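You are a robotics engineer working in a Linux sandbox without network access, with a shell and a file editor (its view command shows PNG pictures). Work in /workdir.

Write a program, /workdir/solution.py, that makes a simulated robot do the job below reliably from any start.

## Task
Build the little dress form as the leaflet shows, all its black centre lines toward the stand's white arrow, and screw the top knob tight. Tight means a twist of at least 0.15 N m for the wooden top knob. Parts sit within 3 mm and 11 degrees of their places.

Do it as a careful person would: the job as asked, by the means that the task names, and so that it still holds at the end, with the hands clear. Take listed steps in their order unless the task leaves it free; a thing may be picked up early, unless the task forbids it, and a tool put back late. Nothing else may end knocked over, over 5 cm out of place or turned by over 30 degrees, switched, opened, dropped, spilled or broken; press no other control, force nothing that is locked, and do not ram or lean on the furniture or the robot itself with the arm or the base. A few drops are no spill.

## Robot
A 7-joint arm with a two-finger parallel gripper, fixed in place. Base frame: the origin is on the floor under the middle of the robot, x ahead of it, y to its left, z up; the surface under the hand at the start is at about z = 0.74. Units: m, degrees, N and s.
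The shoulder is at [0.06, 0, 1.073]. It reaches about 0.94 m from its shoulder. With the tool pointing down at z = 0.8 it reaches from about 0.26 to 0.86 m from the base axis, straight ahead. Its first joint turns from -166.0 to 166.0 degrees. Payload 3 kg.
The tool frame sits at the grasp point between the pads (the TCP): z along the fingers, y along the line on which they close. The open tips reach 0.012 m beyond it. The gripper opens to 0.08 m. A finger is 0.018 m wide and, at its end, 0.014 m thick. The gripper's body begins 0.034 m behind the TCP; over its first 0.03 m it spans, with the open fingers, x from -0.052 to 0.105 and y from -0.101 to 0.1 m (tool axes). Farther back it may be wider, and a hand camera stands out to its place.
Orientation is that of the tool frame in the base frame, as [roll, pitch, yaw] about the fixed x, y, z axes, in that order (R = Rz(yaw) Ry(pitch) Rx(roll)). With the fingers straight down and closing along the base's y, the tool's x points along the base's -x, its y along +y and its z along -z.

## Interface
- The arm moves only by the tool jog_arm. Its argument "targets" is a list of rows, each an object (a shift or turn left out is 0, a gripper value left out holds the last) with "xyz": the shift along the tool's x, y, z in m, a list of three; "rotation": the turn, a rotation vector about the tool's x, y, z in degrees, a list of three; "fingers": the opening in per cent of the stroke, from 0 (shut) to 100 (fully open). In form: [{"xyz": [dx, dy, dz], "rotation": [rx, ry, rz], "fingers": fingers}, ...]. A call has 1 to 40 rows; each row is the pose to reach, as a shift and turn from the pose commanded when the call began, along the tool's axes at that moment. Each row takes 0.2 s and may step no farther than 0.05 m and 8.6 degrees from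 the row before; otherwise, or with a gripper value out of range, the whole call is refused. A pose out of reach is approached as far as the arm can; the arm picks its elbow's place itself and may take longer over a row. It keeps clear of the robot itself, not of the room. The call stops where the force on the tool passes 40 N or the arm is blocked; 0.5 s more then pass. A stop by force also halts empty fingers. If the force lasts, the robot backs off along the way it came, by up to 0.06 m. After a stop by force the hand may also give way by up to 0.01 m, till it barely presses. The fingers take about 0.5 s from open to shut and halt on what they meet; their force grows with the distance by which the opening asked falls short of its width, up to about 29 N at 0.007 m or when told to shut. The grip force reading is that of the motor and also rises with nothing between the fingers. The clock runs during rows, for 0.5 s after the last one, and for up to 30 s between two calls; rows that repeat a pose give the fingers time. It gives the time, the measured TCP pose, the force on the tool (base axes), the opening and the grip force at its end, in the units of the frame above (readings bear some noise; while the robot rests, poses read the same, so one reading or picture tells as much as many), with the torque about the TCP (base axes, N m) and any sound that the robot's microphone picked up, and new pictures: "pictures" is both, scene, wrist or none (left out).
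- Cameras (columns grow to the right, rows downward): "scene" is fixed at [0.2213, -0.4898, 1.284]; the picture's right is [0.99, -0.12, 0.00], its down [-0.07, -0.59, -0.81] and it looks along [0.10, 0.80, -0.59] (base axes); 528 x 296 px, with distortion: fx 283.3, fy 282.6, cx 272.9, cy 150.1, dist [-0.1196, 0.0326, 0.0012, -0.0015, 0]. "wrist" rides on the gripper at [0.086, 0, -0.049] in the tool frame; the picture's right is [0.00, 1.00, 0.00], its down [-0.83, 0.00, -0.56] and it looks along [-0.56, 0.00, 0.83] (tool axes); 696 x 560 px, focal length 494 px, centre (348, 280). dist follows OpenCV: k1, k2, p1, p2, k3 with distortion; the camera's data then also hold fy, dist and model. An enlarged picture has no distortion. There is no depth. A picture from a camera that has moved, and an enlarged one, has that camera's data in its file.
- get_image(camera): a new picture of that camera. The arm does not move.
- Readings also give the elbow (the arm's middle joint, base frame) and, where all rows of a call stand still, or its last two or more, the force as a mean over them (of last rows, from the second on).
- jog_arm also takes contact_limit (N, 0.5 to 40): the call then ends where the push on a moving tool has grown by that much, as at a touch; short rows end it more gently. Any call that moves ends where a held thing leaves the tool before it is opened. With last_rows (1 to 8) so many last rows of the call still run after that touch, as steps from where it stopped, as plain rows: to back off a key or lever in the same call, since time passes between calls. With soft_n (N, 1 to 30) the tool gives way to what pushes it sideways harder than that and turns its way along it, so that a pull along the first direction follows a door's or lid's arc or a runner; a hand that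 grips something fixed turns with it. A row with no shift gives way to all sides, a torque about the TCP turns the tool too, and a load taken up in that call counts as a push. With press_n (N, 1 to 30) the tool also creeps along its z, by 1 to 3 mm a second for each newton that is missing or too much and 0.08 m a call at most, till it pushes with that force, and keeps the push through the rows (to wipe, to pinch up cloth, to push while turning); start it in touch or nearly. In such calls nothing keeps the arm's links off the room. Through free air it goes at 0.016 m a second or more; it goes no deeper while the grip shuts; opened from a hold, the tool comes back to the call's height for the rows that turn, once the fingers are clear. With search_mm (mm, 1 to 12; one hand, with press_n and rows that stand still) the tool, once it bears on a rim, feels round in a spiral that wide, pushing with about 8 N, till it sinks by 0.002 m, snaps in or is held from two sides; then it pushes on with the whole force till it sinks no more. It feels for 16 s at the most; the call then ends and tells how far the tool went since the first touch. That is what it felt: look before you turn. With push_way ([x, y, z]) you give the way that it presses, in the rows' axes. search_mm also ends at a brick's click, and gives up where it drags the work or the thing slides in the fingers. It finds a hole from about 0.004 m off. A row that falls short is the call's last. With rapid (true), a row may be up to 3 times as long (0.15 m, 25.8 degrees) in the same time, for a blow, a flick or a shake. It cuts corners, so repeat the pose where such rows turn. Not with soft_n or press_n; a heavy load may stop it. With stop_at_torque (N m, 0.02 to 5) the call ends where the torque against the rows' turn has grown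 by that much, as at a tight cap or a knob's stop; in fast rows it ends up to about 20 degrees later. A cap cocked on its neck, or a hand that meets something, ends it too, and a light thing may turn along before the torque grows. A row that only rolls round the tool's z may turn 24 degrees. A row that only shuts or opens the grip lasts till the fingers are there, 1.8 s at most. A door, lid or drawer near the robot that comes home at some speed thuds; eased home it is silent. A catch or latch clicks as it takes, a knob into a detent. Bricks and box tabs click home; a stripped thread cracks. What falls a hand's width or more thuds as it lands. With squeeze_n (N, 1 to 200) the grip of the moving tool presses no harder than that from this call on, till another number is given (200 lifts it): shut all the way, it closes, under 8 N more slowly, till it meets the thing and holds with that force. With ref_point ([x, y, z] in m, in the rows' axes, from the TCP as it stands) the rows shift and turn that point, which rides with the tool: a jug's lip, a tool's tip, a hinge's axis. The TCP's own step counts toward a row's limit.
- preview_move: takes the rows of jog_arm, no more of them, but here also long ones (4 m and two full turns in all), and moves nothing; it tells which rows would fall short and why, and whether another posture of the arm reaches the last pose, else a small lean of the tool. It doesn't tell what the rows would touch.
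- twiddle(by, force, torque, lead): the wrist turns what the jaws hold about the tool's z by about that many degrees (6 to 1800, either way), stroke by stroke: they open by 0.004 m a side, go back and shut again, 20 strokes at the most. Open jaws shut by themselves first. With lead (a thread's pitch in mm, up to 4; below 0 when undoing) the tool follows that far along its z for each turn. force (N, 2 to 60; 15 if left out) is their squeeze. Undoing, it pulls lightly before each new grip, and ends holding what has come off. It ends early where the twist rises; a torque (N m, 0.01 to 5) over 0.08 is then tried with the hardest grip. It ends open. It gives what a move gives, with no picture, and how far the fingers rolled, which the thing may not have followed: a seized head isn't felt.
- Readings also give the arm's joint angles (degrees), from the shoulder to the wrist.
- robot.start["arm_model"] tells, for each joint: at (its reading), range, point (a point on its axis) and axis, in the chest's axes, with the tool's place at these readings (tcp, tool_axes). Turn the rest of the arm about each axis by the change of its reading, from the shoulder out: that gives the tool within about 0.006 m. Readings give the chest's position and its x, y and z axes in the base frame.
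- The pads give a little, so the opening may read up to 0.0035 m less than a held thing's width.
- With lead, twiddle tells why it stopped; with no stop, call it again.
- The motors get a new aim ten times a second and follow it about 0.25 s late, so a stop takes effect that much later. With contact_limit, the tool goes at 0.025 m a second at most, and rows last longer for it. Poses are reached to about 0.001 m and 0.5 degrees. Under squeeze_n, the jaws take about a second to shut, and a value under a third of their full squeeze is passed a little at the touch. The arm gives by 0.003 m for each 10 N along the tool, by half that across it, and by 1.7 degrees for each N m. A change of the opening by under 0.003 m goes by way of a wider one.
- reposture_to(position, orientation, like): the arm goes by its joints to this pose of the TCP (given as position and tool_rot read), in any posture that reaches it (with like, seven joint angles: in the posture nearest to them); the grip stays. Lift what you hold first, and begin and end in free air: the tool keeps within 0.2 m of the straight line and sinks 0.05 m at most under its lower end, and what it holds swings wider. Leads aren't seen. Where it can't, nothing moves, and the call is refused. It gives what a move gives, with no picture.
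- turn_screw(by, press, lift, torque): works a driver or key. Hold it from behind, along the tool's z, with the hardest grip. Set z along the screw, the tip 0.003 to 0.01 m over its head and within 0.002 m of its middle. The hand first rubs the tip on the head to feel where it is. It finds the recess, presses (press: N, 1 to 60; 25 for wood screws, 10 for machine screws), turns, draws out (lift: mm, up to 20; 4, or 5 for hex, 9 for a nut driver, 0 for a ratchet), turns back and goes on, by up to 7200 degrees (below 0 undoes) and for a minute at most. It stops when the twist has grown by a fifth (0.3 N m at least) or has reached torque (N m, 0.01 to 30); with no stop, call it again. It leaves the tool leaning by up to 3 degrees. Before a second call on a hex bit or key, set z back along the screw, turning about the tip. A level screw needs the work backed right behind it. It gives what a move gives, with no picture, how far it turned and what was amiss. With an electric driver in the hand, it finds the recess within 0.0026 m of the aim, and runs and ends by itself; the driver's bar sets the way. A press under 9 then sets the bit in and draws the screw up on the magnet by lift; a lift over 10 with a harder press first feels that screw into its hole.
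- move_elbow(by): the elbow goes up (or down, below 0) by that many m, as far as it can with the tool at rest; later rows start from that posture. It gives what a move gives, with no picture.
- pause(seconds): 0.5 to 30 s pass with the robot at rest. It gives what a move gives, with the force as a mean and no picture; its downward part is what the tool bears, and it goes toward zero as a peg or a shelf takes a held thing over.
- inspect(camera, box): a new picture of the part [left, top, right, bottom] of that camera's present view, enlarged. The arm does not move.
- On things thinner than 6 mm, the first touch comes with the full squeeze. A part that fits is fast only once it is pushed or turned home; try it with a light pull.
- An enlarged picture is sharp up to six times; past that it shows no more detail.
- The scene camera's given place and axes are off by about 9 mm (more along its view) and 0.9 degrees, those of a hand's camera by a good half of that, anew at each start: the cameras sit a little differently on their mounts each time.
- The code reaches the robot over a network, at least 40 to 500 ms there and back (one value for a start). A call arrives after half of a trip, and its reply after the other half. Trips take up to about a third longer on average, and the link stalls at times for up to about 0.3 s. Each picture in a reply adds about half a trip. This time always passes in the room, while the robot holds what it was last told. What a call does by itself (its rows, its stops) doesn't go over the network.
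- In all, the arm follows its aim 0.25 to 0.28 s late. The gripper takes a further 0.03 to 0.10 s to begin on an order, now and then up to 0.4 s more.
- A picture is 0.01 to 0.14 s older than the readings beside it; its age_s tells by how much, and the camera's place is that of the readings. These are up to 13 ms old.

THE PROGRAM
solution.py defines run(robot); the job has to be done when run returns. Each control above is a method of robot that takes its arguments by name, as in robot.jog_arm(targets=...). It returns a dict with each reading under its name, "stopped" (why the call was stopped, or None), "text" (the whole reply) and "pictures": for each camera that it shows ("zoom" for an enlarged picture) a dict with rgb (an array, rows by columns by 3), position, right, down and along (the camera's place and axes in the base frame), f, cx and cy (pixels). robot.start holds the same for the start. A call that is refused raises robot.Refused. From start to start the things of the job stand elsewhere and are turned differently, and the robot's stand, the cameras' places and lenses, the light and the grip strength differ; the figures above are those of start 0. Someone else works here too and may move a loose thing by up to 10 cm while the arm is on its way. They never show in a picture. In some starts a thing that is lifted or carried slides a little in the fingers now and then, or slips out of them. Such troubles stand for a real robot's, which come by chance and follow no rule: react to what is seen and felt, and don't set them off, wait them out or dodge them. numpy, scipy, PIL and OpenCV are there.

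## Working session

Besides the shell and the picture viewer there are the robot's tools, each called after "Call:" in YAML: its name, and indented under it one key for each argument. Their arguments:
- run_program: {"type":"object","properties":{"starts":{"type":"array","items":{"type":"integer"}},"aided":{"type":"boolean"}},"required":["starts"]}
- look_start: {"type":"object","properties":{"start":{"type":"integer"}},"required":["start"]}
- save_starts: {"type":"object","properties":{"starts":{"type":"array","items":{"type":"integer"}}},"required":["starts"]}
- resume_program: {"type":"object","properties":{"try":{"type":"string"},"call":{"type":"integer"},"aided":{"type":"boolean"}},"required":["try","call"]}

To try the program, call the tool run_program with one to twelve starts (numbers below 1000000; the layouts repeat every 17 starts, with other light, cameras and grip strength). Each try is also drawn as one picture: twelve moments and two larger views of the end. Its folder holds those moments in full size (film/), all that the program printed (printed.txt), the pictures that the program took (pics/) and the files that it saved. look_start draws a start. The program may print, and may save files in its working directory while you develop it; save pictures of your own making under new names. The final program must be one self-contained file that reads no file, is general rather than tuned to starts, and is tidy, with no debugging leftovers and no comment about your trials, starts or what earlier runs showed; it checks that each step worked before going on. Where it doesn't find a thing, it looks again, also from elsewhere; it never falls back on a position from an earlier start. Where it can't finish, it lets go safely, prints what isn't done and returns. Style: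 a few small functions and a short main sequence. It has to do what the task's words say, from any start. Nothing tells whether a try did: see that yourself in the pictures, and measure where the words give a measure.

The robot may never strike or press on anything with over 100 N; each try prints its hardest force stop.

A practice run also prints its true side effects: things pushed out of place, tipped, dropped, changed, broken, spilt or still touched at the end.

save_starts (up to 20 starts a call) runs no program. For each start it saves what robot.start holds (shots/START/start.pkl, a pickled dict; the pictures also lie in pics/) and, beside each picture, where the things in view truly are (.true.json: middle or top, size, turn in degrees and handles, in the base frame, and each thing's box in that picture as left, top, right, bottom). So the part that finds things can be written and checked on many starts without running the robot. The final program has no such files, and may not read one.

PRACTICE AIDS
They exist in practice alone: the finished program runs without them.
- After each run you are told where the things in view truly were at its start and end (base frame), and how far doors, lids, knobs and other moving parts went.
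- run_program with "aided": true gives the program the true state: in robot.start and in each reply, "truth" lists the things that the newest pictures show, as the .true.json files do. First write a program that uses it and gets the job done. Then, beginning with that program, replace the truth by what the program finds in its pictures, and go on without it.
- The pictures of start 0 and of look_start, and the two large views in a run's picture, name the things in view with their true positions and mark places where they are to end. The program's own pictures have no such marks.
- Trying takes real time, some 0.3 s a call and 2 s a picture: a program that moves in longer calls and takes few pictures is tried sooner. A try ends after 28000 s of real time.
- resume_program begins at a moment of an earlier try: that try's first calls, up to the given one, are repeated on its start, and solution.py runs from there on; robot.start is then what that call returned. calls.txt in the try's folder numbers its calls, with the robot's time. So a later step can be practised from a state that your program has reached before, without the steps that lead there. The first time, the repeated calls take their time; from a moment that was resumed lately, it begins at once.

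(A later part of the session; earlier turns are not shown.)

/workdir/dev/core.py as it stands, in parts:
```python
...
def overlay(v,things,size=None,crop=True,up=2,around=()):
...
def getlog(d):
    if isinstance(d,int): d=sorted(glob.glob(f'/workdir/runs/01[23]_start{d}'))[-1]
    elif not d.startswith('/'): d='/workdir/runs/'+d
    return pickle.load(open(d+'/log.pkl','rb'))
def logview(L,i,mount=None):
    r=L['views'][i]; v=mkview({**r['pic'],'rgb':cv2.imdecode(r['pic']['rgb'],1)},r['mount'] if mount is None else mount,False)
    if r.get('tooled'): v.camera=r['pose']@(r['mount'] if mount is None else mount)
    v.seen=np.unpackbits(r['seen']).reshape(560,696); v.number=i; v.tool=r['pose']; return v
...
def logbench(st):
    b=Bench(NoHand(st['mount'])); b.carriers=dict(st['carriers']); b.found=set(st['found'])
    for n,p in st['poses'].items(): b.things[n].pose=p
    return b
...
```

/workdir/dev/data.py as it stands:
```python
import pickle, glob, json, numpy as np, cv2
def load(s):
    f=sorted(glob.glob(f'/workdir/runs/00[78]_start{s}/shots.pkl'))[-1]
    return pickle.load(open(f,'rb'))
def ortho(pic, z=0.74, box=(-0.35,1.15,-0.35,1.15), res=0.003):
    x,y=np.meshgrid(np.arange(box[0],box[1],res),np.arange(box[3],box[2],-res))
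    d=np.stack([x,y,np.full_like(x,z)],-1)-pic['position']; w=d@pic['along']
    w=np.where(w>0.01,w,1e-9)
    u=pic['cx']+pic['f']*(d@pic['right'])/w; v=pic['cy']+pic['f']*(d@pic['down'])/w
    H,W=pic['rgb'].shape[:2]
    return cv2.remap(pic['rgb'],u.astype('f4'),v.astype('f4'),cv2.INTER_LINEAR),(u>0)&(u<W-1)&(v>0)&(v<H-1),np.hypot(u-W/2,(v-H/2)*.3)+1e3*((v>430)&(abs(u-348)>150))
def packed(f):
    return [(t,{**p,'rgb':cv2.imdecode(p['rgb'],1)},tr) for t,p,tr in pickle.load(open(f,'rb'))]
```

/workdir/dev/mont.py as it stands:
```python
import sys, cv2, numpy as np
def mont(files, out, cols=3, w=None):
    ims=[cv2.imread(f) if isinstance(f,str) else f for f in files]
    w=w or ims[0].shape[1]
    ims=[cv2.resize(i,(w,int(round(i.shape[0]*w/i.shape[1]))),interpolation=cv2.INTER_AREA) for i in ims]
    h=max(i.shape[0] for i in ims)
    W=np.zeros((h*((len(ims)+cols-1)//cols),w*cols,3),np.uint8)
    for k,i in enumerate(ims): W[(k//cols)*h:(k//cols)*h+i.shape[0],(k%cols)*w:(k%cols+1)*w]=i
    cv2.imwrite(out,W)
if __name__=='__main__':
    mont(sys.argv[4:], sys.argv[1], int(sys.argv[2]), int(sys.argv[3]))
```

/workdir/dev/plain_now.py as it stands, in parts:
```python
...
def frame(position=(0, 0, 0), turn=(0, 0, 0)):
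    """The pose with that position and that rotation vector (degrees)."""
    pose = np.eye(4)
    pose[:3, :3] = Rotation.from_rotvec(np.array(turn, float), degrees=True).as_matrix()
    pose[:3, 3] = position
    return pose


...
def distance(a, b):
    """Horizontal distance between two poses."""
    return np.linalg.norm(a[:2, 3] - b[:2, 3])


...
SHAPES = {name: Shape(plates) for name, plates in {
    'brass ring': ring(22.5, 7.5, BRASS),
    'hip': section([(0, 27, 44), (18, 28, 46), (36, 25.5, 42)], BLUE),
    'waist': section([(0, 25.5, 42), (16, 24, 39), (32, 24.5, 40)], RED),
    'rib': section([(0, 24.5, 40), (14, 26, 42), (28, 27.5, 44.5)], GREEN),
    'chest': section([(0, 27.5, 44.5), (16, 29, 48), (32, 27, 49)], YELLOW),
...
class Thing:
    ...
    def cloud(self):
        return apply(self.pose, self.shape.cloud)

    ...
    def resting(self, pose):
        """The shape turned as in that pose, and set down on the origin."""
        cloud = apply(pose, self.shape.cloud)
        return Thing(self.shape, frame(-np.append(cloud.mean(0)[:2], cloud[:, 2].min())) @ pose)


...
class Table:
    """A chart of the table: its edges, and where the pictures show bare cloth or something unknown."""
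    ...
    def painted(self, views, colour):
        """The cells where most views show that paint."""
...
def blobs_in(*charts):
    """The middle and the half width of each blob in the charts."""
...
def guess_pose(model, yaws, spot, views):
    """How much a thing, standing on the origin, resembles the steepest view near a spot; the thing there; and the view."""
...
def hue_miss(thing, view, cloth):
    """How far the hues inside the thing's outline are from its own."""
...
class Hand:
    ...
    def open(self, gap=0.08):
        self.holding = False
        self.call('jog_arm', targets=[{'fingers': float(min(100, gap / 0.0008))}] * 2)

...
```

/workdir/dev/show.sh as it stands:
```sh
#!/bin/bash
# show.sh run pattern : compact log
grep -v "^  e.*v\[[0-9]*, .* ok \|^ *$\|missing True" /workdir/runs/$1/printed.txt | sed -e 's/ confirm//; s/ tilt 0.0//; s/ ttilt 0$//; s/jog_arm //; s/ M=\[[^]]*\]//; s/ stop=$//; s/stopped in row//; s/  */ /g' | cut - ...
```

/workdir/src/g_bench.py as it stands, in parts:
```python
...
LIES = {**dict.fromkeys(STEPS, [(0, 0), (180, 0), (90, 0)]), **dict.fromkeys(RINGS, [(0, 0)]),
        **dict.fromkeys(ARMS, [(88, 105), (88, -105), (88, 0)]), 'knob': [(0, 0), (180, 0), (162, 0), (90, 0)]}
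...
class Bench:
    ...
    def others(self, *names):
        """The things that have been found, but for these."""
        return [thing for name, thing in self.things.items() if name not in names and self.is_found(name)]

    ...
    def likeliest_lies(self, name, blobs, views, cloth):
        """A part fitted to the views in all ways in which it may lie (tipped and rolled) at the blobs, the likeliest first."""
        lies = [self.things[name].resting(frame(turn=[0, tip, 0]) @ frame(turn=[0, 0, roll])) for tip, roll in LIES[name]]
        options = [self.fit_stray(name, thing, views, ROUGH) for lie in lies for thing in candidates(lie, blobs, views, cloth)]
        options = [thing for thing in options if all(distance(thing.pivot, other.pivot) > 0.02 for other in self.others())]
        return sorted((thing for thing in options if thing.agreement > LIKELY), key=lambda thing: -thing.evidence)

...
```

```bash
cd /workdir && dev/show.sh 045_start152 | head -50; echo ======; dev/show.sh 045_start151 | head -70
```

```text
 mount [-0.06 1.28 0.41] [0.26 0.22 0.47] 9 views [0.7]
 mount [-0.32 1.18 -0.58] [0.15 0.27 0.51] 9 views [0.81, 0.71, 0.74, 0.67, 0.74, 0.76, 0.78, 0.8, 0.73, 0.8]
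 e4 survey 39s table (700.0,-268.0,740.0) yaw 45.0 [0.585 1.459]
brass ring: there is no room to take hold of it
 mount [-0.22 1.41 -0.88] [0.19 0.27 0.47] 9 views [0.82, 0.72, 0.76, 0.68, 0.75, 0.76, 0.77, 0.8, 0.72, 0.8]
 e19 survey 8s table (698.0,-266.0,740.0) yaw 45.0 [0.585 1.519]
brass ring: there is no room to take hold of it
 mount [-0.25 1.29 -0.5 ] [0.18 0.28 0.5 ] 9 views [0.83, 0.72, 0.77, 0.67, 0.75, 0.76, 0.77, 0.81, 0.73, 0.8]
 e34 survey 8s table (698.0,-266.0,740.0) yaw 45.0 [0.585 1.51 ]
brass ring: there is no room to take hold of it
 mount [ 0.13 1.71 -0.54] [0.23 0.23 0.46] 9 views [0.81, 0.72, 0.73, 0.67, 0.74, 0.76, 0.77, 0.81, 0.73, 0.81]
 e49 survey 7s table (698.0,-266.0,740.0) yaw 45.0 [0.585 1.525]
brass ring: there is no room to take hold of it
 mount [-0.05 1.36 -0.6 ] [0.18 0.25 0.47] 9 views [0.82, 0.72, 0.76, 0.69, 0.74, 0.76, 0.77, 0.8, 0.73, 0.79]
 e64 survey 7s table (699.7,-265.4,740.0) yaw 45.1 [0.585 1.508]
brass ring: there is no room to take hold of it
 mount [-0.02 1.53 -0.68] [0.19 0.25 0.44] 9 views [0.81, 0.72, 0.76, 0.69, 0.75, 0.76, 0.77, 0.8, 0.73, 0.8]
 e79 survey 7s table (699.7,-265.4,740.0) yaw 45.1 [0.585 1.525]
brass ring: there is no room to take hold of it
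 mount [ 0.12 1.58 -0.41] [0.19 0.23 0.43] 9 views [0.82, 0.72, 0.76, 0.67, 0.75, 0.77, 0.78, 0.81, 0.73, 0.8]
 e94 survey 6s table (698.0,-266.0,740.0) yaw 45.0 [0.585 1.513]
brass ring: there is no room to take hold of it
 mount [ 0.19 1.81 -0.88] [0.21 0.22 0.46] 9 views [0.82, 0.72, 0.76, 0.68, 0.75, 0.76, 0.77, 0.81, 0.73, 0.8]
 e109 survey 7s table (698.0,-266.0,740.0) yaw 45.0 [0.585 1.53 ]
brass ring: there is no room to take hold of it
 mount [ 0.72 1.57 -0.76] [0.2 0.16 0.42] 9 views [0.81, 0.72, 0.74, 0.67, 0.74, 0.75, 0.78, 0.81, 0.73, 0.8]
 e124 survey 6s table (695.9,-267.9,740.0) yaw 44.9 [0.587 1.519]
brass ring: there is no room to take hold of it
Not done: brass ring, hip, waist, rib, chest, shoulder, neck, steel ring, knob, first arm, second arm.
======
 mount [-4.57 -2.34 4.74] [-0.48 -0.14 -0.07] 9 views [0.67]
 mount [-5.03 -2.55 2.84] [-0.61 -0.13 -0.02] 9 views [0.77, 0.74, 0.64, 0.77, 0.71, 0.72, 0.72, 0.78, 0.78, 0.73]
 e4 survey 38s table (694.3,-133.3,740.0) yaw 44.6 [0.582 1.387]
FIT brass ring lean -35 heading 75 need 0.012 slide 92
 e5 #34 brass ring v[9] ok 0.62 (515.7,318.3,748.0) yaw -44.4 step [ 0.5 -0.9 0. ] [ 0. 0. -0.]
 #38 t=110 {'contact_limit': 4} p=[520.3, 320.5, 762.3] F=[-0.6, -0.3, 1.0] gap=0.0611 j7=3.0 
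 #45 t=117 {} p=[520.3, 320.6, 759.7] F=[0.1, -0.5, 0.0] gap=0.043 j7=2.8 
 #47 t=125 {} p=[489.6, 432.7, 1075.4] F=[-0.4, 0.1, 0.7] gap=0.0 j7=-56.2 thud stop= 13: the held thing left the tool
brass ring: it slipped out of the fingers
 e20 #76 brass ring v[16, 17, 18] NO 0.14 (436.2,540.6,805.8) yaw 134.1 step [ 0. -0. 15.8] [ 0. 0. -0.]
 e22 #76 brass ring v[16, 17, 18] NO 0.24 (522.8,314.3,748.0) yaw -44.5 step [8. 1.3 0. ] [0. 0. 0.]
STRAY brass ring True (487.9,431.5,740.0) yaw 69.2 mid [488. 431. 745.]
 mount [-4.61 -2.45 2.78] [-0.59 -0.16 -0.04] 12 views [0.77, 0.74, 0.66, 0.8, 0.72, 0.74, 0.72, 0.72, 0.79, 0.79, 0.74]
 e23 survey 15s table (698.0,-130.0,740.0) yaw 45.0 [0.58 1.434]
FIT brass ring lean -28 heading -135 need 0.008 slide 90
 e24 #94 brass ring v[22] ok 0.72 (487.7,431.5,740.0) yaw 58.0 step [-0.2 0.1 0. ] [0. 0. 0.]
 #101 t=256 {'contact_limit': 4} p=[490.4, 422.3, 759.3] F=[0.7, 0.6, -0.2] gap=0.0598 j7=58.9 
 #104 t=259 {} p=[489.0, 422.4, 756.3] F=[-1.3, 0.6, 0.0] gap=0.0 j7=58.4 
brass ring: the fingers closed to 0 mm, not 43
 e31 #136 brass ring v[29, 30, 31] NO 0.14 (485.1,431.9,740.0) yaw 58.0 step [-1. 2.4 0. ] [ 0. 0. -0.]
 e40 #136 brass ring v[29, 30, 31] NO 0.14 (436.2,540.5,805.0) yaw 134.0 step [ 0. 0. 15.] [0. 0. 0.]
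 e42 #136 brass ring v[29, 30, 31] NO 0.25 (523.2,314.3,748.0) yaw -44.4 step [8. 1.7 0. ] [ 0. 0. -0.]
STRAY brass ring True (498.5,457.0,740.0) yaw 18.5 mid [498. 457. 745.]
 mount [-4.4 -2.27 2.55] [-0.59 -0.17 -0.07] 12 views [0.77, 0.75, 0.66, 0.8, 0.71, 0.74, 0.72, 0.73, 0.79, 0.79, 0.74]
 e43 survey 14s table (698.0,-130.0,740.0) yaw 45.0 [0.58 1.428]
SHIFT brass ring (498.4,457.0,740.0) yaw -3.6 -> (493.6,437.6,740.0) yaw -3.6 tilt 0.0 lift 0 lean 0
 e44 #153 brass ring v[35] ok 0.65 (497.8,457.0,740.0) yaw -3.6 step [-0.6 -0. 0. ] [0. 0. 0.]
 #154 t=395 {} p=[497.8, 456.2, 803.4] F=[-0.2, -0.3, -0.4] gap=0.0 j7=43.6 
 #161 t=403 {'contact_limit': 4} p=[497.3, 455.9, 759.5] F=[0.2, -0.7, 0.1] gap=0.0 j7=42.0 
 #163 t=406 {'press_n': 5} p=[494.0, 439.2, 758.2] F=[0.3, 0.8, 5.2] gap=0.0 j7=40.8 
 mount [-4.43 -2.25 2.55] [-0.6 -0.19 -0.06] 9 views [0.77, 0.74, 0.67, 0.81, 0.71, 0.73, 0.74, 0.75, 0.78, 0.78, 0.74]
 e59 survey 8s table (699.9,-129.0,740.0) yaw 45.1 [0.579 1.539]
SHIFTED (494.1,438.5,740.0) yaw -18.1
FIT brass ring lean -22 heading -135 need 0.005 slide 92
 e60 #196 brass ring v[45] ok 0.71 (493.8,438.4,740.0) yaw -18.1 step [-0.3 -0.2 0. ] [ 0. 0. -0.]
 #200 t=492 {'contact_limit': 4} p=[479.6, 432.1, 758.4] F=[0.1, 0.1, -0.8] gap=0.0567 j7=-119.0 
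 #207 t=498 {} p=[481.7, 432.9, 759.2] F=[-1.1, 1.0, 5.7] gap=0.0 j7=-118.7 
brass ring: the fingers closed to 0 mm, not 41
 mount [-4.52 -2.75 2.86] [-0.64 -0.17 -0.05] 9 views [0.77, 0.75, 0.64, 0.81, 0.72, 0.71, 0.75, 0.74, 0.79, 0.79, 0.74]
 e75 survey 6s table (700.0,-128.0,740.0) yaw 45.0 [0.577 1.442]
FIT brass ring lean -22 heading -45 need 0.008 slide 92
 e76 #245 brass ring v[55] ok 0.68 (501.4,441.9,740.0) yaw -30.8 step [-0.6 0.3 0. ] [0. 0. 0.]
 #248 t=599 {'contact_limit': 4} p=[504.6, 429.2, 759.9] F=[0.2, -0.5, -0.1] gap=0.0572 j7=69.9 
 #254 t=605 {} p=[505.7, 427.9, 759.6] F=[0.2, 0.0, 6.5] gap=0.0 j7=68.8 
brass ring: the fingers closed to 0 mm, not 41
 mount [-4.62 -2.36 2.96] [-0.58 -0.16 -0.04] 9 views [0.77, 0.74, 0.65, 0.81, 0.71, 0.73, 0.74, 0.74, 0.79, 0.78, 0.74]
 e91 survey 7s table (700.0,-128.0,740.0) yaw 45.0 [0.577 1.442]
SHIFT brass ring (500.6,447.7,740.0) yaw -57.5 -> (486.5,433.5,740.0) yaw -57.5 tilt 0.0 lift 0 lean 0
 e92 #293 brass ring v[65] ok 0.63 (499.4,447.9,740.0) yaw -57.5 step [-0.8 -0.9 0. ] [ 0. 0. -0.]
 #294 t=710 {} p=[500.8, 447.7, 801.6] F=[-0.4, -0.1, 0.5] gap=0.0 j7=73.2 
 #301 t=718 {'contact_limit': 4} p=[499.2, 448.8, 759.7] F=[-0.4, 0.7, -0.1] gap=0.0 j7=73.9 
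 #303 t=720 {'press_n': 5} p=[487.8, 435.3, 758.3] F=[1.6, 0.9, 5.0] gap=0.0 j7=73.3 
 mount [-4.67 -2.77 2.69] [-0.63 -0.16 -0.06] 9 views [0.78, 0.74, 0.67, 0.81, 0.72, 0.72, 0.74, 0.75, 0.79, 0.78, 0.74]
 e107 survey 7s table (695.0,-132.8,740.0) yaw 44.8 [0.584 1.544]
SHIFTED (488.1,434.9,740.0) yaw -72.2
FIT brass ring lean -22 heading 30 need 0.005 slide 92
 e108 #338 brass ring v[75] ok 0.67 (487.8,434.9,740.0) yaw -72.2 step [-0.1 -0.3 0. ] [0. 0. 0.]
 #341 t=813 {'contact_limit': 4} p=[498.1, 426.2, 757.9] F=[0.2, -0.1, 0.1] gap=0.0552 j7=62.5 
 #348 t=820 {} p=[498.9, 425.6, 759.6] F=[-0.4, -0.3, 5.2] gap=0.0 j7=62.3 
brass ring: the fingers closed to 0 mm, not 39
 mount [-4.49 -2.18 2.76] [-0.56 -0.17 -0.05] 9 views [0.77, 0.74, 0.66, 0.81, 0.72, 0.73, 0.74, 0.74, 0.79, 0.79, 0.74]
 e123 survey 8s table (700.0,-128.0,740.0) yaw 45.0 [0.577 1.431]
FIT brass ring lean -28 heading 15 need 0.005 slide 90
 e124 #386 brass ring v[85] ok 0.69 (484.9,440.5,740.0) yaw -89.7 step [-0. 0. 0.] [ 0. 0. -0.]
 #389 t=923 {'contact_limit': 4} p=[488.3, 430.1, 757.0] F=[0.2, -0.1, 0.5] gap=0.0598 j7=76.6 
 #396 t=930 {} p=[487.8, 431.4, 755.8] F=[-0.9, 0.8, -0.2] gap=0.0 j7=76.8 
brass ring: the fingers closed to 0 mm, not 43
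 e131 #427 brass ring v[92, 93, 94] NO 0.15 (485.3,434.1,740.0) yaw -89.7 step [6.4 0.4 0. ] [ 0. 0. -0.]
 e140 #427 brass ring v[92, 93, 94] NO 0.15 (435.9,540.5,805.7) yaw 134.0 step [ 0.1 0. 15.7] [ 0. 0. -0.]
 e142 #427 brass ring v[92, 93, 94] NO 0.26 (523.5,314.3,748.0) yaw -44.4 step [8.3 2. 0. ] [ 0. 0. -0.]
```

```bash
cd /workdir && cat dev/n4.py; diff <(sed -n '/^def plan_room/,$p' dev/src_v4/h_plan.py) <(sed -n '/^def plan_room/,$p' src/h_plan.py) | head -5; sed -n '/^def other_places/,$p' dev/src_v4/h_plan.py;  sed -n '/^def place_stand/,/^def is_home/p' dev/src_v4/i_job.py; ls dev/*.out dev/*.txt 2>/dev/null
```

```text
exec(open('dev/core.py').read())
R=pickle.load(open('dev/benches.pkl','rb'))
def bench_of(s):
    st,tb,fx=R[s]; b=logbench(st); b.table=tb; b.fixtures=fx; b.hand.walls=tb.walls(); return b
def lean(g): return f'{-np.degrees(np.arcsin(g[2,0])):.0f}'
def carry_out(b,sh):
    if not sh: raise Setback('no')
    p=b.things[sh.name].pose; b.homes.setdefault(sh.name,p)
    b.o.append(f'[{sh.name} {distance(p,sh.place)*1e3:.0f}mm turn {turn_of(inverse(p)@sh.place)[2]:.0f} lean {lean(sh.hold)} lift {sh.lift} @{time.time()-b.t0:.0f}s]'); b.put(sh.name,sh.place)
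def play(b,s):
    b.o=o=[]; b.t0=t0=time.time()
    for n in STEPS:
        try: place_stand(b); p=choose_fitting(b,n,0)
        except Setback as e: o.append(f'!!{n}'); p=None
        if p and (p.slide>.02 or tilt(p.grip)>1 or n in ARMS or p.need<.01): o.append(f'{n[:3]}:{lean(p.grip)}'+f's{p.slide*1e3:.0f}'*int(p.slide>.02)+(f'h{heading_of(p.grip)%360:.0f}' if n in ARMS else '')+f'/{p.need*1e3:.0f}')
        b.things[n].pose=b.seats(n)[p.seat if p else 0]; b.carriers[n]='stand'; b.found.discard(n)
    for r in RESTS:
        try: bring_home(b,r)
        except Setback as e: o.append(f'!!home {r}')
    print(s,f'L{s%17} {time.time()-t0:.0f}s',' '.join(o),flush=True)
def one(s):
    b=bench_of(s%100)
    if s>100:
        a,c=(b.things[n] for n in ARMS); a.pose,c.pose=c.pose,a.pose
    play(b,s%100)
if __name__=='__main__':
  with Pool(2) as p: p.map(one,list(map(int,sys.argv[1:])) or range(34,51),1)
2,6c2,9
<     """The shift of a part, or of its rest, after which it can be taken with room to spare; None if there is none."""
<     options = list(seatings(bench, name, COMPROMISES[-1:]))
<     if not options:
<         return None
def other_places(bench, space, turns):
    """Free places on the table for a thing, the nearest first."""
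    name, pose = space.name, bench.things[space.name].pose
    for radius in (0, 0.02, 0.04, 0.06, 0.08, 0.1, 0.13, 0.16, 0.2, 0.24, 0.28, 0.33, 0.39, 0.46):
        for turn, angle in itertools.product(turns, ANY[::1 if radius > 0.07 else 2 if radius else len(ANY)]):
            place = frame(radius * toward(polar(pose)[1] + 180 + angle)) @ pose @ frame(turn=[0, 0, turn])
            points = apply(place, space.load)
            if (radius or turn) and bench.table.holds(points) and space.room_around(points) > (0.02 if name == 'stand' else 0.012):
                yield place


@dataclass
class Shift:
    """A thing, the hold on it, the way up from there, how high it is lifted (0: dragged) and its new place."""
    name: str
    hold: np.ndarray
    way: list
    lift: float
    place: np.ndarray


def plan_shift(bench, name, suits, screen=lambda later: True):
    """The shift to the nearest place that passes the quick screening and suits; None if there is none."""
    start, later = bench.things[name].pose, bench.copy()
    for lifts, turns in ((LOW_LIFTS, TURNS.get(name, (0, 45, -45, 90, -90, 135, -135))), ([0], [0])):
        space = Space(bench, name, gap=None if lifts[0] else 0)
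        options = ((hold, space.way(start, hold, need)) for need in (0.012, ROOM) for hold in shifting_holds(bench, name, lifts[0]))
        options = list(itertools.islice(((hold, way) for hold, way in options if way), 6))
        for place in other_places(bench, space, turns) if options else []:
            later.put(name, place)
            shifts = (Shift(name, hold, way, lift, place) for hold, way in options if space.way(place, hold, ROOM) for lift in lifts
                      if space.is_clear(through([raised(place @ hold, lift), raised(start @ hold, lift)]), ROOM, hold))
            if screen(later) and (shift := next(shifts, None)) and suits(later):
                return shift
    return None


def plan_room(bench, name):
    """The shift of a part, or of its rest, after which it can be taken with room to spare; None if there is none."""
    options = list(seatings(bench, name, COMPROMISES[-1:]))
    if not options:
        return None
    return plan_shift(bench, bench.carriers.get(name, name), lambda later: any(fittings(later, name, options, 8 * MM)))


def has_elbow_room(bench, farthest):
    """Whether the stand is well within reach, and the hand can turn round above it."""
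    stand = bench.things['stand']
    return 0.33 < polar(stand.pose)[0] < farthest and np.linalg.norm((bench.hand.walls - stand.place)[:, :2], axis=1).min() > 0.125


def leaves_room(bench, least, excused):
    """Whether the growing form leaves the hand room to fit all parts, but for a number that are excused."""
    later, stages = bench.copy(), []
    for name in itertools.filterfalse(bench.is_fitted, STEPS):
        if bench.is_found(name):
            stages.append((distance(bench.things[name].pose, bench.things['stand'].pose), name, later.copy()))
        later.things[name].pose, later.carriers[name] = later.seats(name)[0], 'stand'
    stuck = (name for _, name, stage in sorted(stages)
             if not any(fittings(stage, name, seatings(stage, name, COMPROMISES[-1:]), least)) and not plan_room(stage, name))
    return len(list(itertools.islice(stuck, excused + 1))) <= excused
def place_stand(bench):
    """Moves the stand by its post, if it is too far off or in the way of a part."""
    for excused in range(0 if bench.is_fitted('shoulder') else 3):
        if has_elbow_room(bench, 0.765) and leaves_room(bench, ROOM, excused):
            return
        if shift := plan_shift(bench, 'stand', lambda later: leaves_room(later, 8 * MM, excused),
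                               lambda later: has_elbow_room(later, 0.73)):
            return carry_out(bench, shift)


def choose_fitting(bench, name, attempt):
    """How to take and fit a part, shifted first if need be; each further attempt gets another grip, if there is one."""
    for _ in range(3):
        if options := list(itertools.islice(fittings(bench, name, seatings(bench, name)), attempt + 1)):
            return options[-1]
        carry_out(bench, plan_room(bench, name))
    raise Setback('there is still no room to take hold of it')


def is_home(bench, name):
dev/n4.out
```

```bash
cd /workdir && dev/show.sh 045_start144 | grep -v "mount\|missing" | sed -n '/^SHIFT stand (577/,/^SHIFTED/p' | cut -c1-160| head -40; echo ...;  dev/show.sh 045_start144 | grep -v "mount\|missing" | sed -n '/^FIT first arm/,$p' | cut -c1-160 | head -70
```

```text
SHIFT stand (577.2,224.0,740.0) yaw -41.8 -> (651.6,194.6,740.0) yaw -41.8 tilt 0.0 lift 0.012 lean 0
 e26 #109 stand v[22] ok 0.65 (578.0,224.1,740.0) yaw -41.8 step [0.6 0.6 0. ] [ 0. 0. -0.]
 #114 t=288 {'contact_limit': 4} p=[578.3, 224.8, 961.7] F=[-0.2, 0.4, 0.0] gap=0.0254 j7=64.6 
 #120 t=293 {} p=[578.2, 223.8, 960.0] F=[-0.3, -0.2, -0.1] gap=0.0099 j7=65.4 
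hip: it slipped out of the fingers
 e39 survey 10s table (764.3,-202.7,740.0) yaw 44.8 [0.585 1.507]
FIT hip lean -22 heading 90 need 0.008 slide 69
 e40 #156 hip v[32] NO 0.08 (300.0,389.9,740.0) yaw -79.8 step [-12.9 2. 0. ] [ -0. -0. -178.8]
hip: the hip is no longer where it was
 e41 #186 hip v[39, 40, 41] NO 0.07 (301.3,392.5,740.0) yaw 75.9 step [-10.5 0.3 0. ] [ 0. 0. -23.2]
 e55 #186 hip v[39, 40, 41] NO 0.09 (607.2,211.3,803.0) yaw -43.5 step [0. 0. 7.] [ 0. 0. -2.4]
STRAY hip True (346.3,377.8,740.0) yaw 100.6 mid [346. 378. 760.]
 e56 survey 29s table (768.0,-196.0,740.0) yaw 45.0 [0.58 1.496]
SHIFT stand (607.4,211.3,740.0) yaw -41.2 -> (249.4,500.1,740.0) yaw -41.2 tilt 0.0 lift 0.055 lean 0
 e57 #200 stand v[45] ok 0.72 (607.3,212.1,740.0) yaw -42.3 step [-0.6 0.6 0. ] [ 0. 0. -1.1]
 #203 t=540 {'contact_limit': 4} p=[608.0, 212.2, 961.8] F=[0.1, -0.3, -0.3] gap=0.0256 j7=-28.7 
 #205 t=542 {} p=[607.5, 212.3, 960.7] F=[0.0, 0.0, 0.4] gap=0.0101 j7=-29.1 
 #207 t=548 {'contact_limit': 4} p=[250.4, 502.2, 964.5] F=[0.1, 0.3, -14.4] gap=0.01 j7=22.1 
 #208 t=551 {'contact_limit': 4} p=[250.2, 502.3, 961.3] F=[0.5, -0.2, -15.7] gap=0.01 j7=22.3 stop= 11: contact
 e71 survey 5s table (763.9,-203.2,740.0) yaw 44.8 [0.583 1.614]
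SHIFTED (250.0,502.3,740.0) yaw -41.6
...
FIT first arm lean 8 heading -180 need 0.008 slide 0
 e112 #498 arm rest v[79] ok 0.62 (790.0,239.0,740.0) yaw 144.1 step [0.9 0.3 0. ] [ 0. 0. -0.2]
 e113 #498 first arm v[79] ok 0.64 (775.5,249.5,900.0) yaw 144.1 tilt 2.6 step [-0.1 0.1 0. ] [-0.2 -0.1 -0.2]
 #502 t=1281 {'contact_limit': 4} p=[755.1, 264.6, 885.4] F=[-0.2, 0.2, 0.2] gap=0.0394 j7=62.6 
 #504 t=1283 {} p=[755.3, 264.7, 884.0] F=[-0.5, 1.3, -0.2] gap=0.0231 j7=63.0 
 #508 t=1292 {} p=[465.9, 510.1, 1188.5] F=[0.0, 0.6, 0.1] gap=0.0 j7=-87.6 thud, thud, thud
first arm: it slipped out of the fingers
 e118 #537 first arm v[86, 87, 88] NO 0.08 (278.8,533.8,945.3) yaw 46.0 tilt 2.2 step [-0.1 -0. -3.7] [-0. 0. -2.]
 e120 #537 first arm v[86, 87, 88] NO 0.13 (776.9,249.1,900.0) yaw 137.6 tilt 2.1 step [ 0.1 -0.1 -0. ] [-0.1 -0.1 -6.1]
 e124 #537 second arm v[86, 87, 88] NO 0.13 (776.9,249.1,900.0) yaw 136.7 tilt 2.2 step [ 0.1 -0.1 -0. ] [-0.1 -0. -6.9]
STRAY second arm False (776.9,249.0,900.0) yaw 143.6 tilt 2.2 mid [759. 262. 847.]
 e127 #559 second arm v[93, 94, 95] NO 0.12 (777.0,249.1,900.0) yaw 136.0 tilt 2.2 step [ 0. -0.1 0. ] [-0.1 -0. -7.6]
first arm: a move was refused: row 11 steps farther than a row can; nothing moved
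 e134 #592 second arm v[102, 103, 104] NO 0.14 (777.6,248.6,900.0) yaw 135.9 tilt 2.1 step [ 0. -0.1 -0. ] [-0.1 -0.1 -7.9]
STRAY second arm False (777.6,248.5,900.0) yaw 143.7 tilt 2.2 mid [760. 262. 847.]
 e137 #613 second arm v[109, 110, 111] NO 0.12 (777.7,248.8,900.0) yaw 136.1 tilt 2.1 step [ 0. -0.1 0. ] [-0.1 -0.1 -7.4]
STRAY second arm False (777.6,248.7,900.0) yaw 143.6 tilt 2.2 mid [760. 262. 847.]
 e140 #637 second arm v[116, 117, 118] NO 0.12 (777.3,248.9,900.0) yaw 139.3 tilt 2.1 step [ 0.1 -0.1 0. ] [-0.1 -0.1 -4.4]
STRAY second arm False (777.3,248.8,900.0) yaw 143.7 tilt 2.2 mid [760. 262. 847.]
 e141 survey 91s table (770.0,-202.7,740.0) yaw 45.1 [0.584 1.697]
SHIFT arm rest (790.8,238.9,740.0) yaw 143.7 -> (790.8,238.9,740.0) yaw 123.7 tilt 0.0 lift 0.012 lean 0
 e142 #654 arm rest v[122] ok 0.47 (790.0,238.8,740.0) yaw 143.9 step [0.5 0.5 0. ] [0. 0. 0.3]
 #662 t=1750 {'contact_limit': 4} p=[790.3, 238.0, 896.4] F=[0.5, 1.3, -0.2] gap=0.0398 j7=-130.7 
 #664 t=1752 {} p=[790.0, 239.0, 893.4] F=[-1.0, -0.5, 1.3] gap=0.0236 j7=-131.0 
 #666 t=1755 {'contact_limit': 4} p=[791.0, 239.6, 895.5] F=[0.8, 0.5, -3.9] gap=0.0236 j7=-111.3 
 #667 t=1757 {'contact_limit': 4} p=[790.7, 239.8, 893.4] F=[0.1, -0.1, -2.4] gap=0.0236 j7=-111.3 stop= 10: contact
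 e148 #698 second arm v[129, 130, 131] NO 0.10 (781.5,253.4,900.0) yaw 122.2 tilt 2.2 step [ 0. -0. 0.] [-0. -0. -0.6]
STRAY second arm False (781.5,253.4,900.0) yaw 122.8 tilt 2.2 mid [770. 272. 847.]
 e151 #719 second arm v[136, 137, 138] NO 0.10 (781.6,253.4,900.0) yaw 121.3 tilt 2.2 step [ 0. -0. -0.] [-0. -0. -1.5]
first arm: a move was refused: row 11 steps farther than a row can; nothing moved
 e158 #755 second arm v[145, 146, 147] NO 0.08 (781.1,253.6,900.0) yaw 123.0 tilt 2.2 step [ 0. -0. 0.] [-0. 0. 0.1]
STRAY second arm False (781.1,253.6,900.0) yaw 122.8 tilt 2.2 mid [769. 272. 847.]
 e161 #776 second arm v[152, 153, 154] NO 0.09 (781.0,253.4,900.0) yaw 122.5 tilt 2.2 step [ 0. -0. 0.] [-0. 0. -0.5]
STRAY second arm False (781.0,253.4,900.0) yaw 123.1 tilt 2.2 mid [769. 272. 847.]
 e164 #800 second arm v[159, 160, 161] NO 0.11 (781.2,253.5,900.0) yaw 108.9 tilt 2.3 step [-0. -0.1 -0. ] [ -0.1 0.1 -14.2]
STRAY second arm False (781.1,253.5,900.0) yaw 123.1 tilt 2.2 mid [769. 272. 847.]
 e165 survey 80s table (769.8,-202.7,740.0) yaw 45.1 [0.584 1.81 ]
FIT first arm lean 8 heading -180 need 0.005 slide 0
 e166 #818 arm rest v[165] ok 0.62 (790.1,239.4,740.0) yaw 123.4 step [0.2 0.1 0. ] [0. 0. 0.2]
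 e167 #818 first arm v[165] ok 0.63 (799.8,225.1,900.0) yaw -56.3 tilt 2.4 step [-0.2 0. 0. ] [ 0. 0. -0.2]
 #821 t=2197 {'contact_limit': 4} p=[813.2, 204.9, 886.7] F=[1.0, 0.8, -0.8] gap=0.0397 j7=-117.8 
 #828 t=2203 {} p=[814.3, 204.3, 884.4] F=[0.5, -1.9, 0.4] gap=0.0228 j7=-117.3 
 e168 #834 first arm v[166] ok 0.63 (279.7,533.5,997.0) yaw 48.3 tilt 0.4 step [-0. -0. 2.2] [-0. 0. -0.]
 e169 #834 stand v[166] ok 0.54 (249.5,500.9,740.0) yaw -41.2 step [ 0.2 -1.3 0. ] [0. 0. 0.8]
 #841 t=2222 {'contact_limit': 3} p=[296.3, 553.9, 934.4] F=[0.5, 0.6, -0.6] gap=0.0228 j7=-160.4 
second arm: it, or the stand, is not to be seen
Not done: second arm.
```

```bash
cd /workdir && cat > dev/q2.py <<'E'
exec(open('/workdir/dev/core.py').read())
L=getlog('045_start144'); e=L['events'][141]; print(e['kind'],e['views']); b=logbench(e['before'])
V=[logview(L,i,b.hand.mount) for i in e['views']]
name='second arm'; views=V[:9]
table = Table(views, b.others())
pb=blobs_in(table.painted(views, SHAPES[name].colours[1]), table.covered)
print([(np.round(s[:2]*1e3).tolist(),round(float(w)*1e3)) for s,w in pb])
blobs = [(spot, min(width, 0.02)) for spot, width in pb if all(distance(frame(spot), other.pose) > 0.025 for other in b.others())]
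lies = [b.things[name].resting(frame(turn=[0, tip, 0]) @ frame(turn=[0, 0, roll])) for tip, roll in LIES[name]]
for lie in lies:
    half_width = min(np.ptp(lie.cloud[lie.cloud[:, 2] < 0.02, :2], axis=0)) / 2; print('hw',half_width)
    for spot,width in blobs:
        if 0.3<width/half_width<1.7:
            g=guess_pose(lie,range(0,360,12),spot,views); print('  ',np.round(spot[:2]*1e3),round(g[0],2),round(hue_miss(g[1],g[2],table.cloth),2),np.round(g[1].middle*1e3),g[2].number)
for t in b.likeliest_lies(name,blobs,views,table.cloth): print(np.round(t.middle*1e3),t.agreement,t.evidence)
mont([overlay(v,[],None,False,1) for v in V[:12]],'m.png',4)
for i,(c,a,r) in enumerate(L['calls']):
    if i>0 and r['t']==L['calls'][i-1][2]['t']: print(i,c,[(np.round(t['xyz'],3).tolist(),np.round(t['rotation'],1).tolist()) for t in a['targets']],r['position'],r['tool_rot'],r['joint angles'])
E
python3 dev/q2.py
```

```text
survey [96, 97, 98, 99, 100, 101, 102, 103, 104, 105, 106, 107, 108, 109, 110, 111, 112, 113, 114, 115, 116, 117, 118, 119, 120, 121]
[([440.0, 772.0], 71), ([576.0, 640.0], 69), ([428.0, 884.0], 29), ([556.0, 784.0], 28), ([628.0, 496.0], 26), ([620.0, 728.0], 22), ([704.0, 596.0], 21), ([692.0, 568.0], 20), ([756.0, 596.0], 19), ([672.0, 520.0], 18), ([656.0, 572.0], 17), ([740.0, 568.0], 14), ([68.0, 1048.0], 13), ([976.0, 272.0], 13), ([112.0, 1052.0], 11), ([128.0, 640.0], 11), ([116.0, 608.0], 10), ([360.0, 472.0], 9), ([956.0, 292.0], 9), ([-124.0, 816.0], 8), ([684.0, 328.0], 8), ([652.0, 336.0], 7), ([720.0, 300.0], 7), ([644.0, 360.0], 6), ([612.0, 556.0], 6), ([80.0, 588.0], 6), ([672.0, 304.0], 6), ([284.0, 476.0], 5), ([616.0, 620.0], 99), ([600.0, 636.0], 99), ([576.0, 660.0], 99), ([560.0, 676.0], 99), ([520.0, 716.0], 99), ([24.0, 900.0], 47), ([88.0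, 1036.0], 21), ([204.0, 704.0], 12), ([160.0, 864.0], 12), ([260.0, 760.0], 11), ([208.0, 816.0], 11), ([-104.0, 800.0], 9), ([100.0, 800.0], 7), ([148.0, 752.0], 7), ([36.0, 736.0], 6), ([84.0, 688.0], 6)]
hw 0.021110436353186768
   [440. 772.] 0.49 0.15 [393. 718. 750.] 100
   [576. 640.] 0.41 0.15 [512. 600. 750.] 100
   [428. 884.] 0.44 0.16 [401. 862. 750.] 103
   [556. 784.] 0.18 0.16 [528. 846. 750.] 103
   [628. 496.] 0.35 0.15 [698. 514. 750.] 100
   [620. 728.] 0.2 0.15 [578. 681. 750.] 100
   [704. 596.] 0.54 0.17 [727. 556. 750.] 97
   [692. 568.] 0.43 0.16 [722. 527. 750.] 100
   [756. 596.] 0.53 0.17 [757. 579. 750.] 97
   [672. 520.] 0.35 0.16 [715. 522. 750.] 100
   [656. 572.] 0.35 0.15 [702. 520. 750.] 100
   [740. 568.] 0.48 0.16 [727. 558. 750.] 97
   [  68. 1048.] 0.53 0.15 [  85. 1048.  750.] 103
   [976. 272.] 0.67 0.02 [969. 257. 750.] 96
   [ 112. 1052.] 0.58 0.15 [  90. 1052.  750.] 103
   [128. 640.] 0.59 0.23 [100. 616. 750.] 99
   [116. 608.] 0.59 0.23 [ 99. 615. 750.] 99
   [360. 472.] 0.36 0.29 [393. 489. 750.] 102
   [956. 292.] 0.59 0.03 [953. 253. 750.] 96
   [-124.  816.] 0.58 0.16 [-111.  808.  750.] 99
   [652. 336.] 0.67 0.25 [691. 316. 750.] 101
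   [720. 300.] 0.66 0.25 [690. 317. 750.] 101
   [616. 620.] 0.27 0.15 [602. 518. 750.] 100
   [600. 636.] 0.31 0.15 [528. 601. 750.] 100
   [576. 660.] 0.33 0.15 [515. 602. 750.] 100
   [560. 676.] 0.33 0.15 [483. 642. 750.] 100
   [520. 716.] 0.27 0.15 [480. 661. 750.] 103
   [ 24. 900.] 0.13 0.46 [ 98. 858. 750.] 98
   [  88. 1036.] 0.38 0.16 [  83. 1036.  750.] 103
   [204. 704.] 0.35 0.32 [146. 642. 750.] 99
   [160. 864.] 0.54 0.55 [201. 852. 750.] 103
   [260. 760.] 0.4 0.41 [235. 788. 750.] 99
   [208. 816.] 0.4 0.41 [235. 788. 750.] 99
   [-104.  800.] 0.58 0.16 [-110.  808.  750.] 99
   [100. 800.] 0.36 0.3 [102. 745. 750.] 99
   [148. 752.] 0.42 0.39 [181. 786. 750.] 99
hw 0.020928904153029247
   [440. 772.] 0.39 0.15 [381. 732. 750.] 100
   [576. 640.] 0.36 0.15 [492. 617. 750.] 100
   [428. 884.] 0.31 0.16 [402. 866. 750.] 103
   [556. 784.] 0.21 0.16 [578. 853. 750.] 103
   [628. 496.] 0.32 0.15 [666. 501. 750.] 100
   [620. 728.] 0.19 0.16 [614. 733. 750.] 100
   [704. 596.] 0.47 0.16 [731. 557. 750.] 97
   [692. 568.] 0.41 0.16 [730. 526. 750.] 100
   [756. 596.] 0.5 0.17 [756. 575. 750.] 97
   [672. 520.] 0.32 0.15 [609. 507. 750.] 100
   [656. 572.] 0.36 0.15 [672. 506. 750.] 100
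   [740. 568.] 0.5 0.16 [731. 555. 750.] 97
   [  68. 1048.] 0.55 0.15 [  90. 1048.  750.] 103
   [976. 272.] 0.57 0.05 [974. 266. 750.] 96
   [ 112. 1052.] 0.62 0.15 [  97. 1052.  750.] 103
   [128. 640.] 0.58 0.23 [112. 621. 750.] 99
   [116. 608.] 0.59 0.23 [111. 620. 750.] 99
   [360. 472.] 0.35 0.45 [351. 432. 750.] 102
   [956. 292.] 0.54 0.04 [962. 260. 750.] 96
   [-124.  816.] 0.56 0.15 [-128.  823.  750.] 99
   [652. 336.] 0.66 0.25 [688. 315. 750.] 101
   [720. 300.] 0.66 0.25 [687. 316. 750.] 101
   [616. 620.] 0.31 0.15 [522. 596. 750.] 100
   [600. 636.] 0.31 0.15 [507. 615. 750.] 100
   [576. 660.] 0.31 0.15 [481. 641. 750.] 100
   [560. 676.] 0.31 0.15 [463. 656. 750.] 100
   [520. 716.] 0.25 0.15 [450. 717. 750.] 103
   [ 24. 900.] 0.12 0.47 [ 77. 814. 750.] 98
   [  88. 1036.] 0.4 0.16 [  88. 1036.  750.] 103
   [204. 704.] 0.37 0.37 [148. 638. 750.] 99
   [160. 864.] 0.56 0.54 [203. 852. 750.] 103
   [260. 760.] 0.39 0.41 [232. 785. 750.] 99
   [208. 816.] 0.38 0.42 [233. 786. 750.] 99
   [-104.  800.] 0.59 0.15 [-121.  816.  750.] 99
   [100. 800.] 0.37 0.32 [120. 780. 750.] 99
   [148. 752.] 0.38 0.3 [ 87. 758. 750.] 99
hw 0.01190353312944256
   [440. 772.] 0.42 0.15 [393. 722. 753.] 100
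   [576. 640.] 0.3 0.15 [514. 598. 753.] 100
   [428. 884.] 0.36 0.15 [399. 866. 753.] 103
   [556. 784.] 0.23 0.16 [576. 849. 753.] 103
   [628. 496.] 0.36 0.15 [690. 507. 753.] 100
   [620. 728.] 0.26 0.15 [611. 733. 753.] 100
   [704. 596.] 0.4 0.16 [729. 554. 753.] 97
   [692. 568.] 0.43 0.15 [680. 505. 753.] 100
   [756. 596.] 0.48 0.17 [758. 573. 753.] 97
   [672. 520.] 0.33 0.15 [696. 509. 753.] 100
   [656. 572.] 0.36 0.15 [672. 502. 753.] 100
   [740. 568.] 0.44 0.16 [737. 558. 753.] 97
   [  68. 1048.] 0.62 0.14 [  95. 1048.  753.] 103
   [976. 272.] 0.52 0.3 [924. 285. 753.] 96
   [ 112. 1052.] 0.69 0.13 [ 100. 1052.  753.] 103
   [128. 640.] 0.57 0.23 [102. 616. 753.] 99
   [116. 608.] 0.56 0.23 [108. 618. 753.] 99
   [360. 472.] 0.35 0.26 [392. 487. 753.] 102
   [956. 292.] 0.52 0.02 [953. 255. 753.] 96
   [-124.  816.] 0.6 0.14 [-122.  813.  753.] 99
   [652. 336.] 0.62 0.25 [680. 325. 753.] 101
   [720. 300.] 0.63 0.26 [694. 314. 753.] 101
   [644. 360.] 0.62 0.26 [692. 314. 753.] 101
   [612. 556.] 0.28 0.15 [677. 507. 753.] 100
   [ 80. 588.] 0.57 0.23 [103. 618. 753.] 99
   [284. 476.] 0.37 0.42 [254. 407. 753.] 102
   [616. 620.] 0.27 0.15 [537. 576. 753.] 100
   [600. 636.] 0.32 0.15 [521. 593. 753.] 100
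   [576. 660.] 0.33 0.15 [517. 597. 753.] 100
   [560. 676.] 0.34 0.15 [518. 596. 753.] 100
   [520. 716.] 0.25 0.15 [475. 643. 753.] 103
   [ 24. 900.] 0.16 0.46 [ 70. 811. 753.] 98
   [  88. 1036.] 0.45 0.16 [  86. 1036.  753.] 103
   [204. 704.] 0.4 0.35 [139. 636. 753.] 99
   [160. 864.] 0.53 1.5 [180. 849. 753.] 103
   [260. 760.] 0.37 0.42 [232. 790. 753.] 99
   [208. 816.] 0.39 0.4 [174. 782. 753.] 99
   [-104.  800.] 0.61 0.14 [-120.  811.  753.] 99
   [100. 800.] 0.37 0.34 [124. 772. 753.] 99
   [148. 752.] 0.4 0.4 [181. 788. 753.] 99
   [ 36. 736.] 0.33 0.31 [ 73. 743. 753.] 99
   [ 84. 688.] 0.55 0.23 [109. 619. 753.] 99
[-115.  809.  755.] 0.3828794590353018 -53.15946844404101
[-109.  804.  750.] 0.36793420127340914 -76.9777192055423
563 jog_arm [([0.037, 0.027, 0.006], [-0.5, -0.2, -1.2]), ([0.073, 0.052, 0.014], [-0.4, -0.5, -2.1]), ([0.111, 0.075, 0.023], [-0.3, -0.8, -2.9]), ([0.152, 0.095, 0.033], [-0.2, -1.2, -3.8]), ([0.194, 0.113, 0.042], [-0.1, -1.5, -4.7]), ([0.237, 0.128, 0.052], [0.0, -1.8, -5.5]), ([0.283, 0.14, 0.062], [0.1, -2.1, -6.4]), ([0.329, 0.149, 0.073], [0.2, -2.4, -7.3]), ([0.377, 0.155, 0.083], [0.3, -2.7, -8.1]), ([0.425, 0.158, 0.094], [0.4, -3.0, -9.0]), ([0.474, 0.157, 0.105], [0.5, -3.4, -9.9])] [0.3239, 0.607, 1.1172] [-179.3, -8.3, -176.1] [62.9, 22.6, 2.0, 80.0, 6.2, 82.0, 59.7]
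723 jog_arm [([0.035, 0.027, 0.006], [0.0, -0.3, -0.8]), ([0.071, 0.052, 0.015], [0.2, -0.6, -1.7]), ([0.109, 0.075, 0.024], [0.3, -0.9, -2.6]), ([0.149, 0.096, 0.033], [0.4, -1.2, -3.4]), ([0.191, 0.114, 0.043], [0.5, -1.5, -4.3]), ([0.235, 0.129, 0.053], [0.6, -1.8, -5.1]), ([0.28, 0.141, 0.063], [0.7, -2.1, -6.0]), ([0.326, 0.15, 0.074], [0.8, -2.4, -6.9]), ([0.373, 0.157, 0.084], [0.9, -2.7, -7.7]), ([0.422, 0.16, 0.095], [0.9, -3.0, -8.6]), ([0.471, 0.159, 0.106], [1.0, -3.3, -9.5])] [0.324, 0.6058, 1.117] [-179.9, -8.3, -175.9] [61.0, 22.1, 4.2, 81.0, 5.7, 81.1, 59.8]
```

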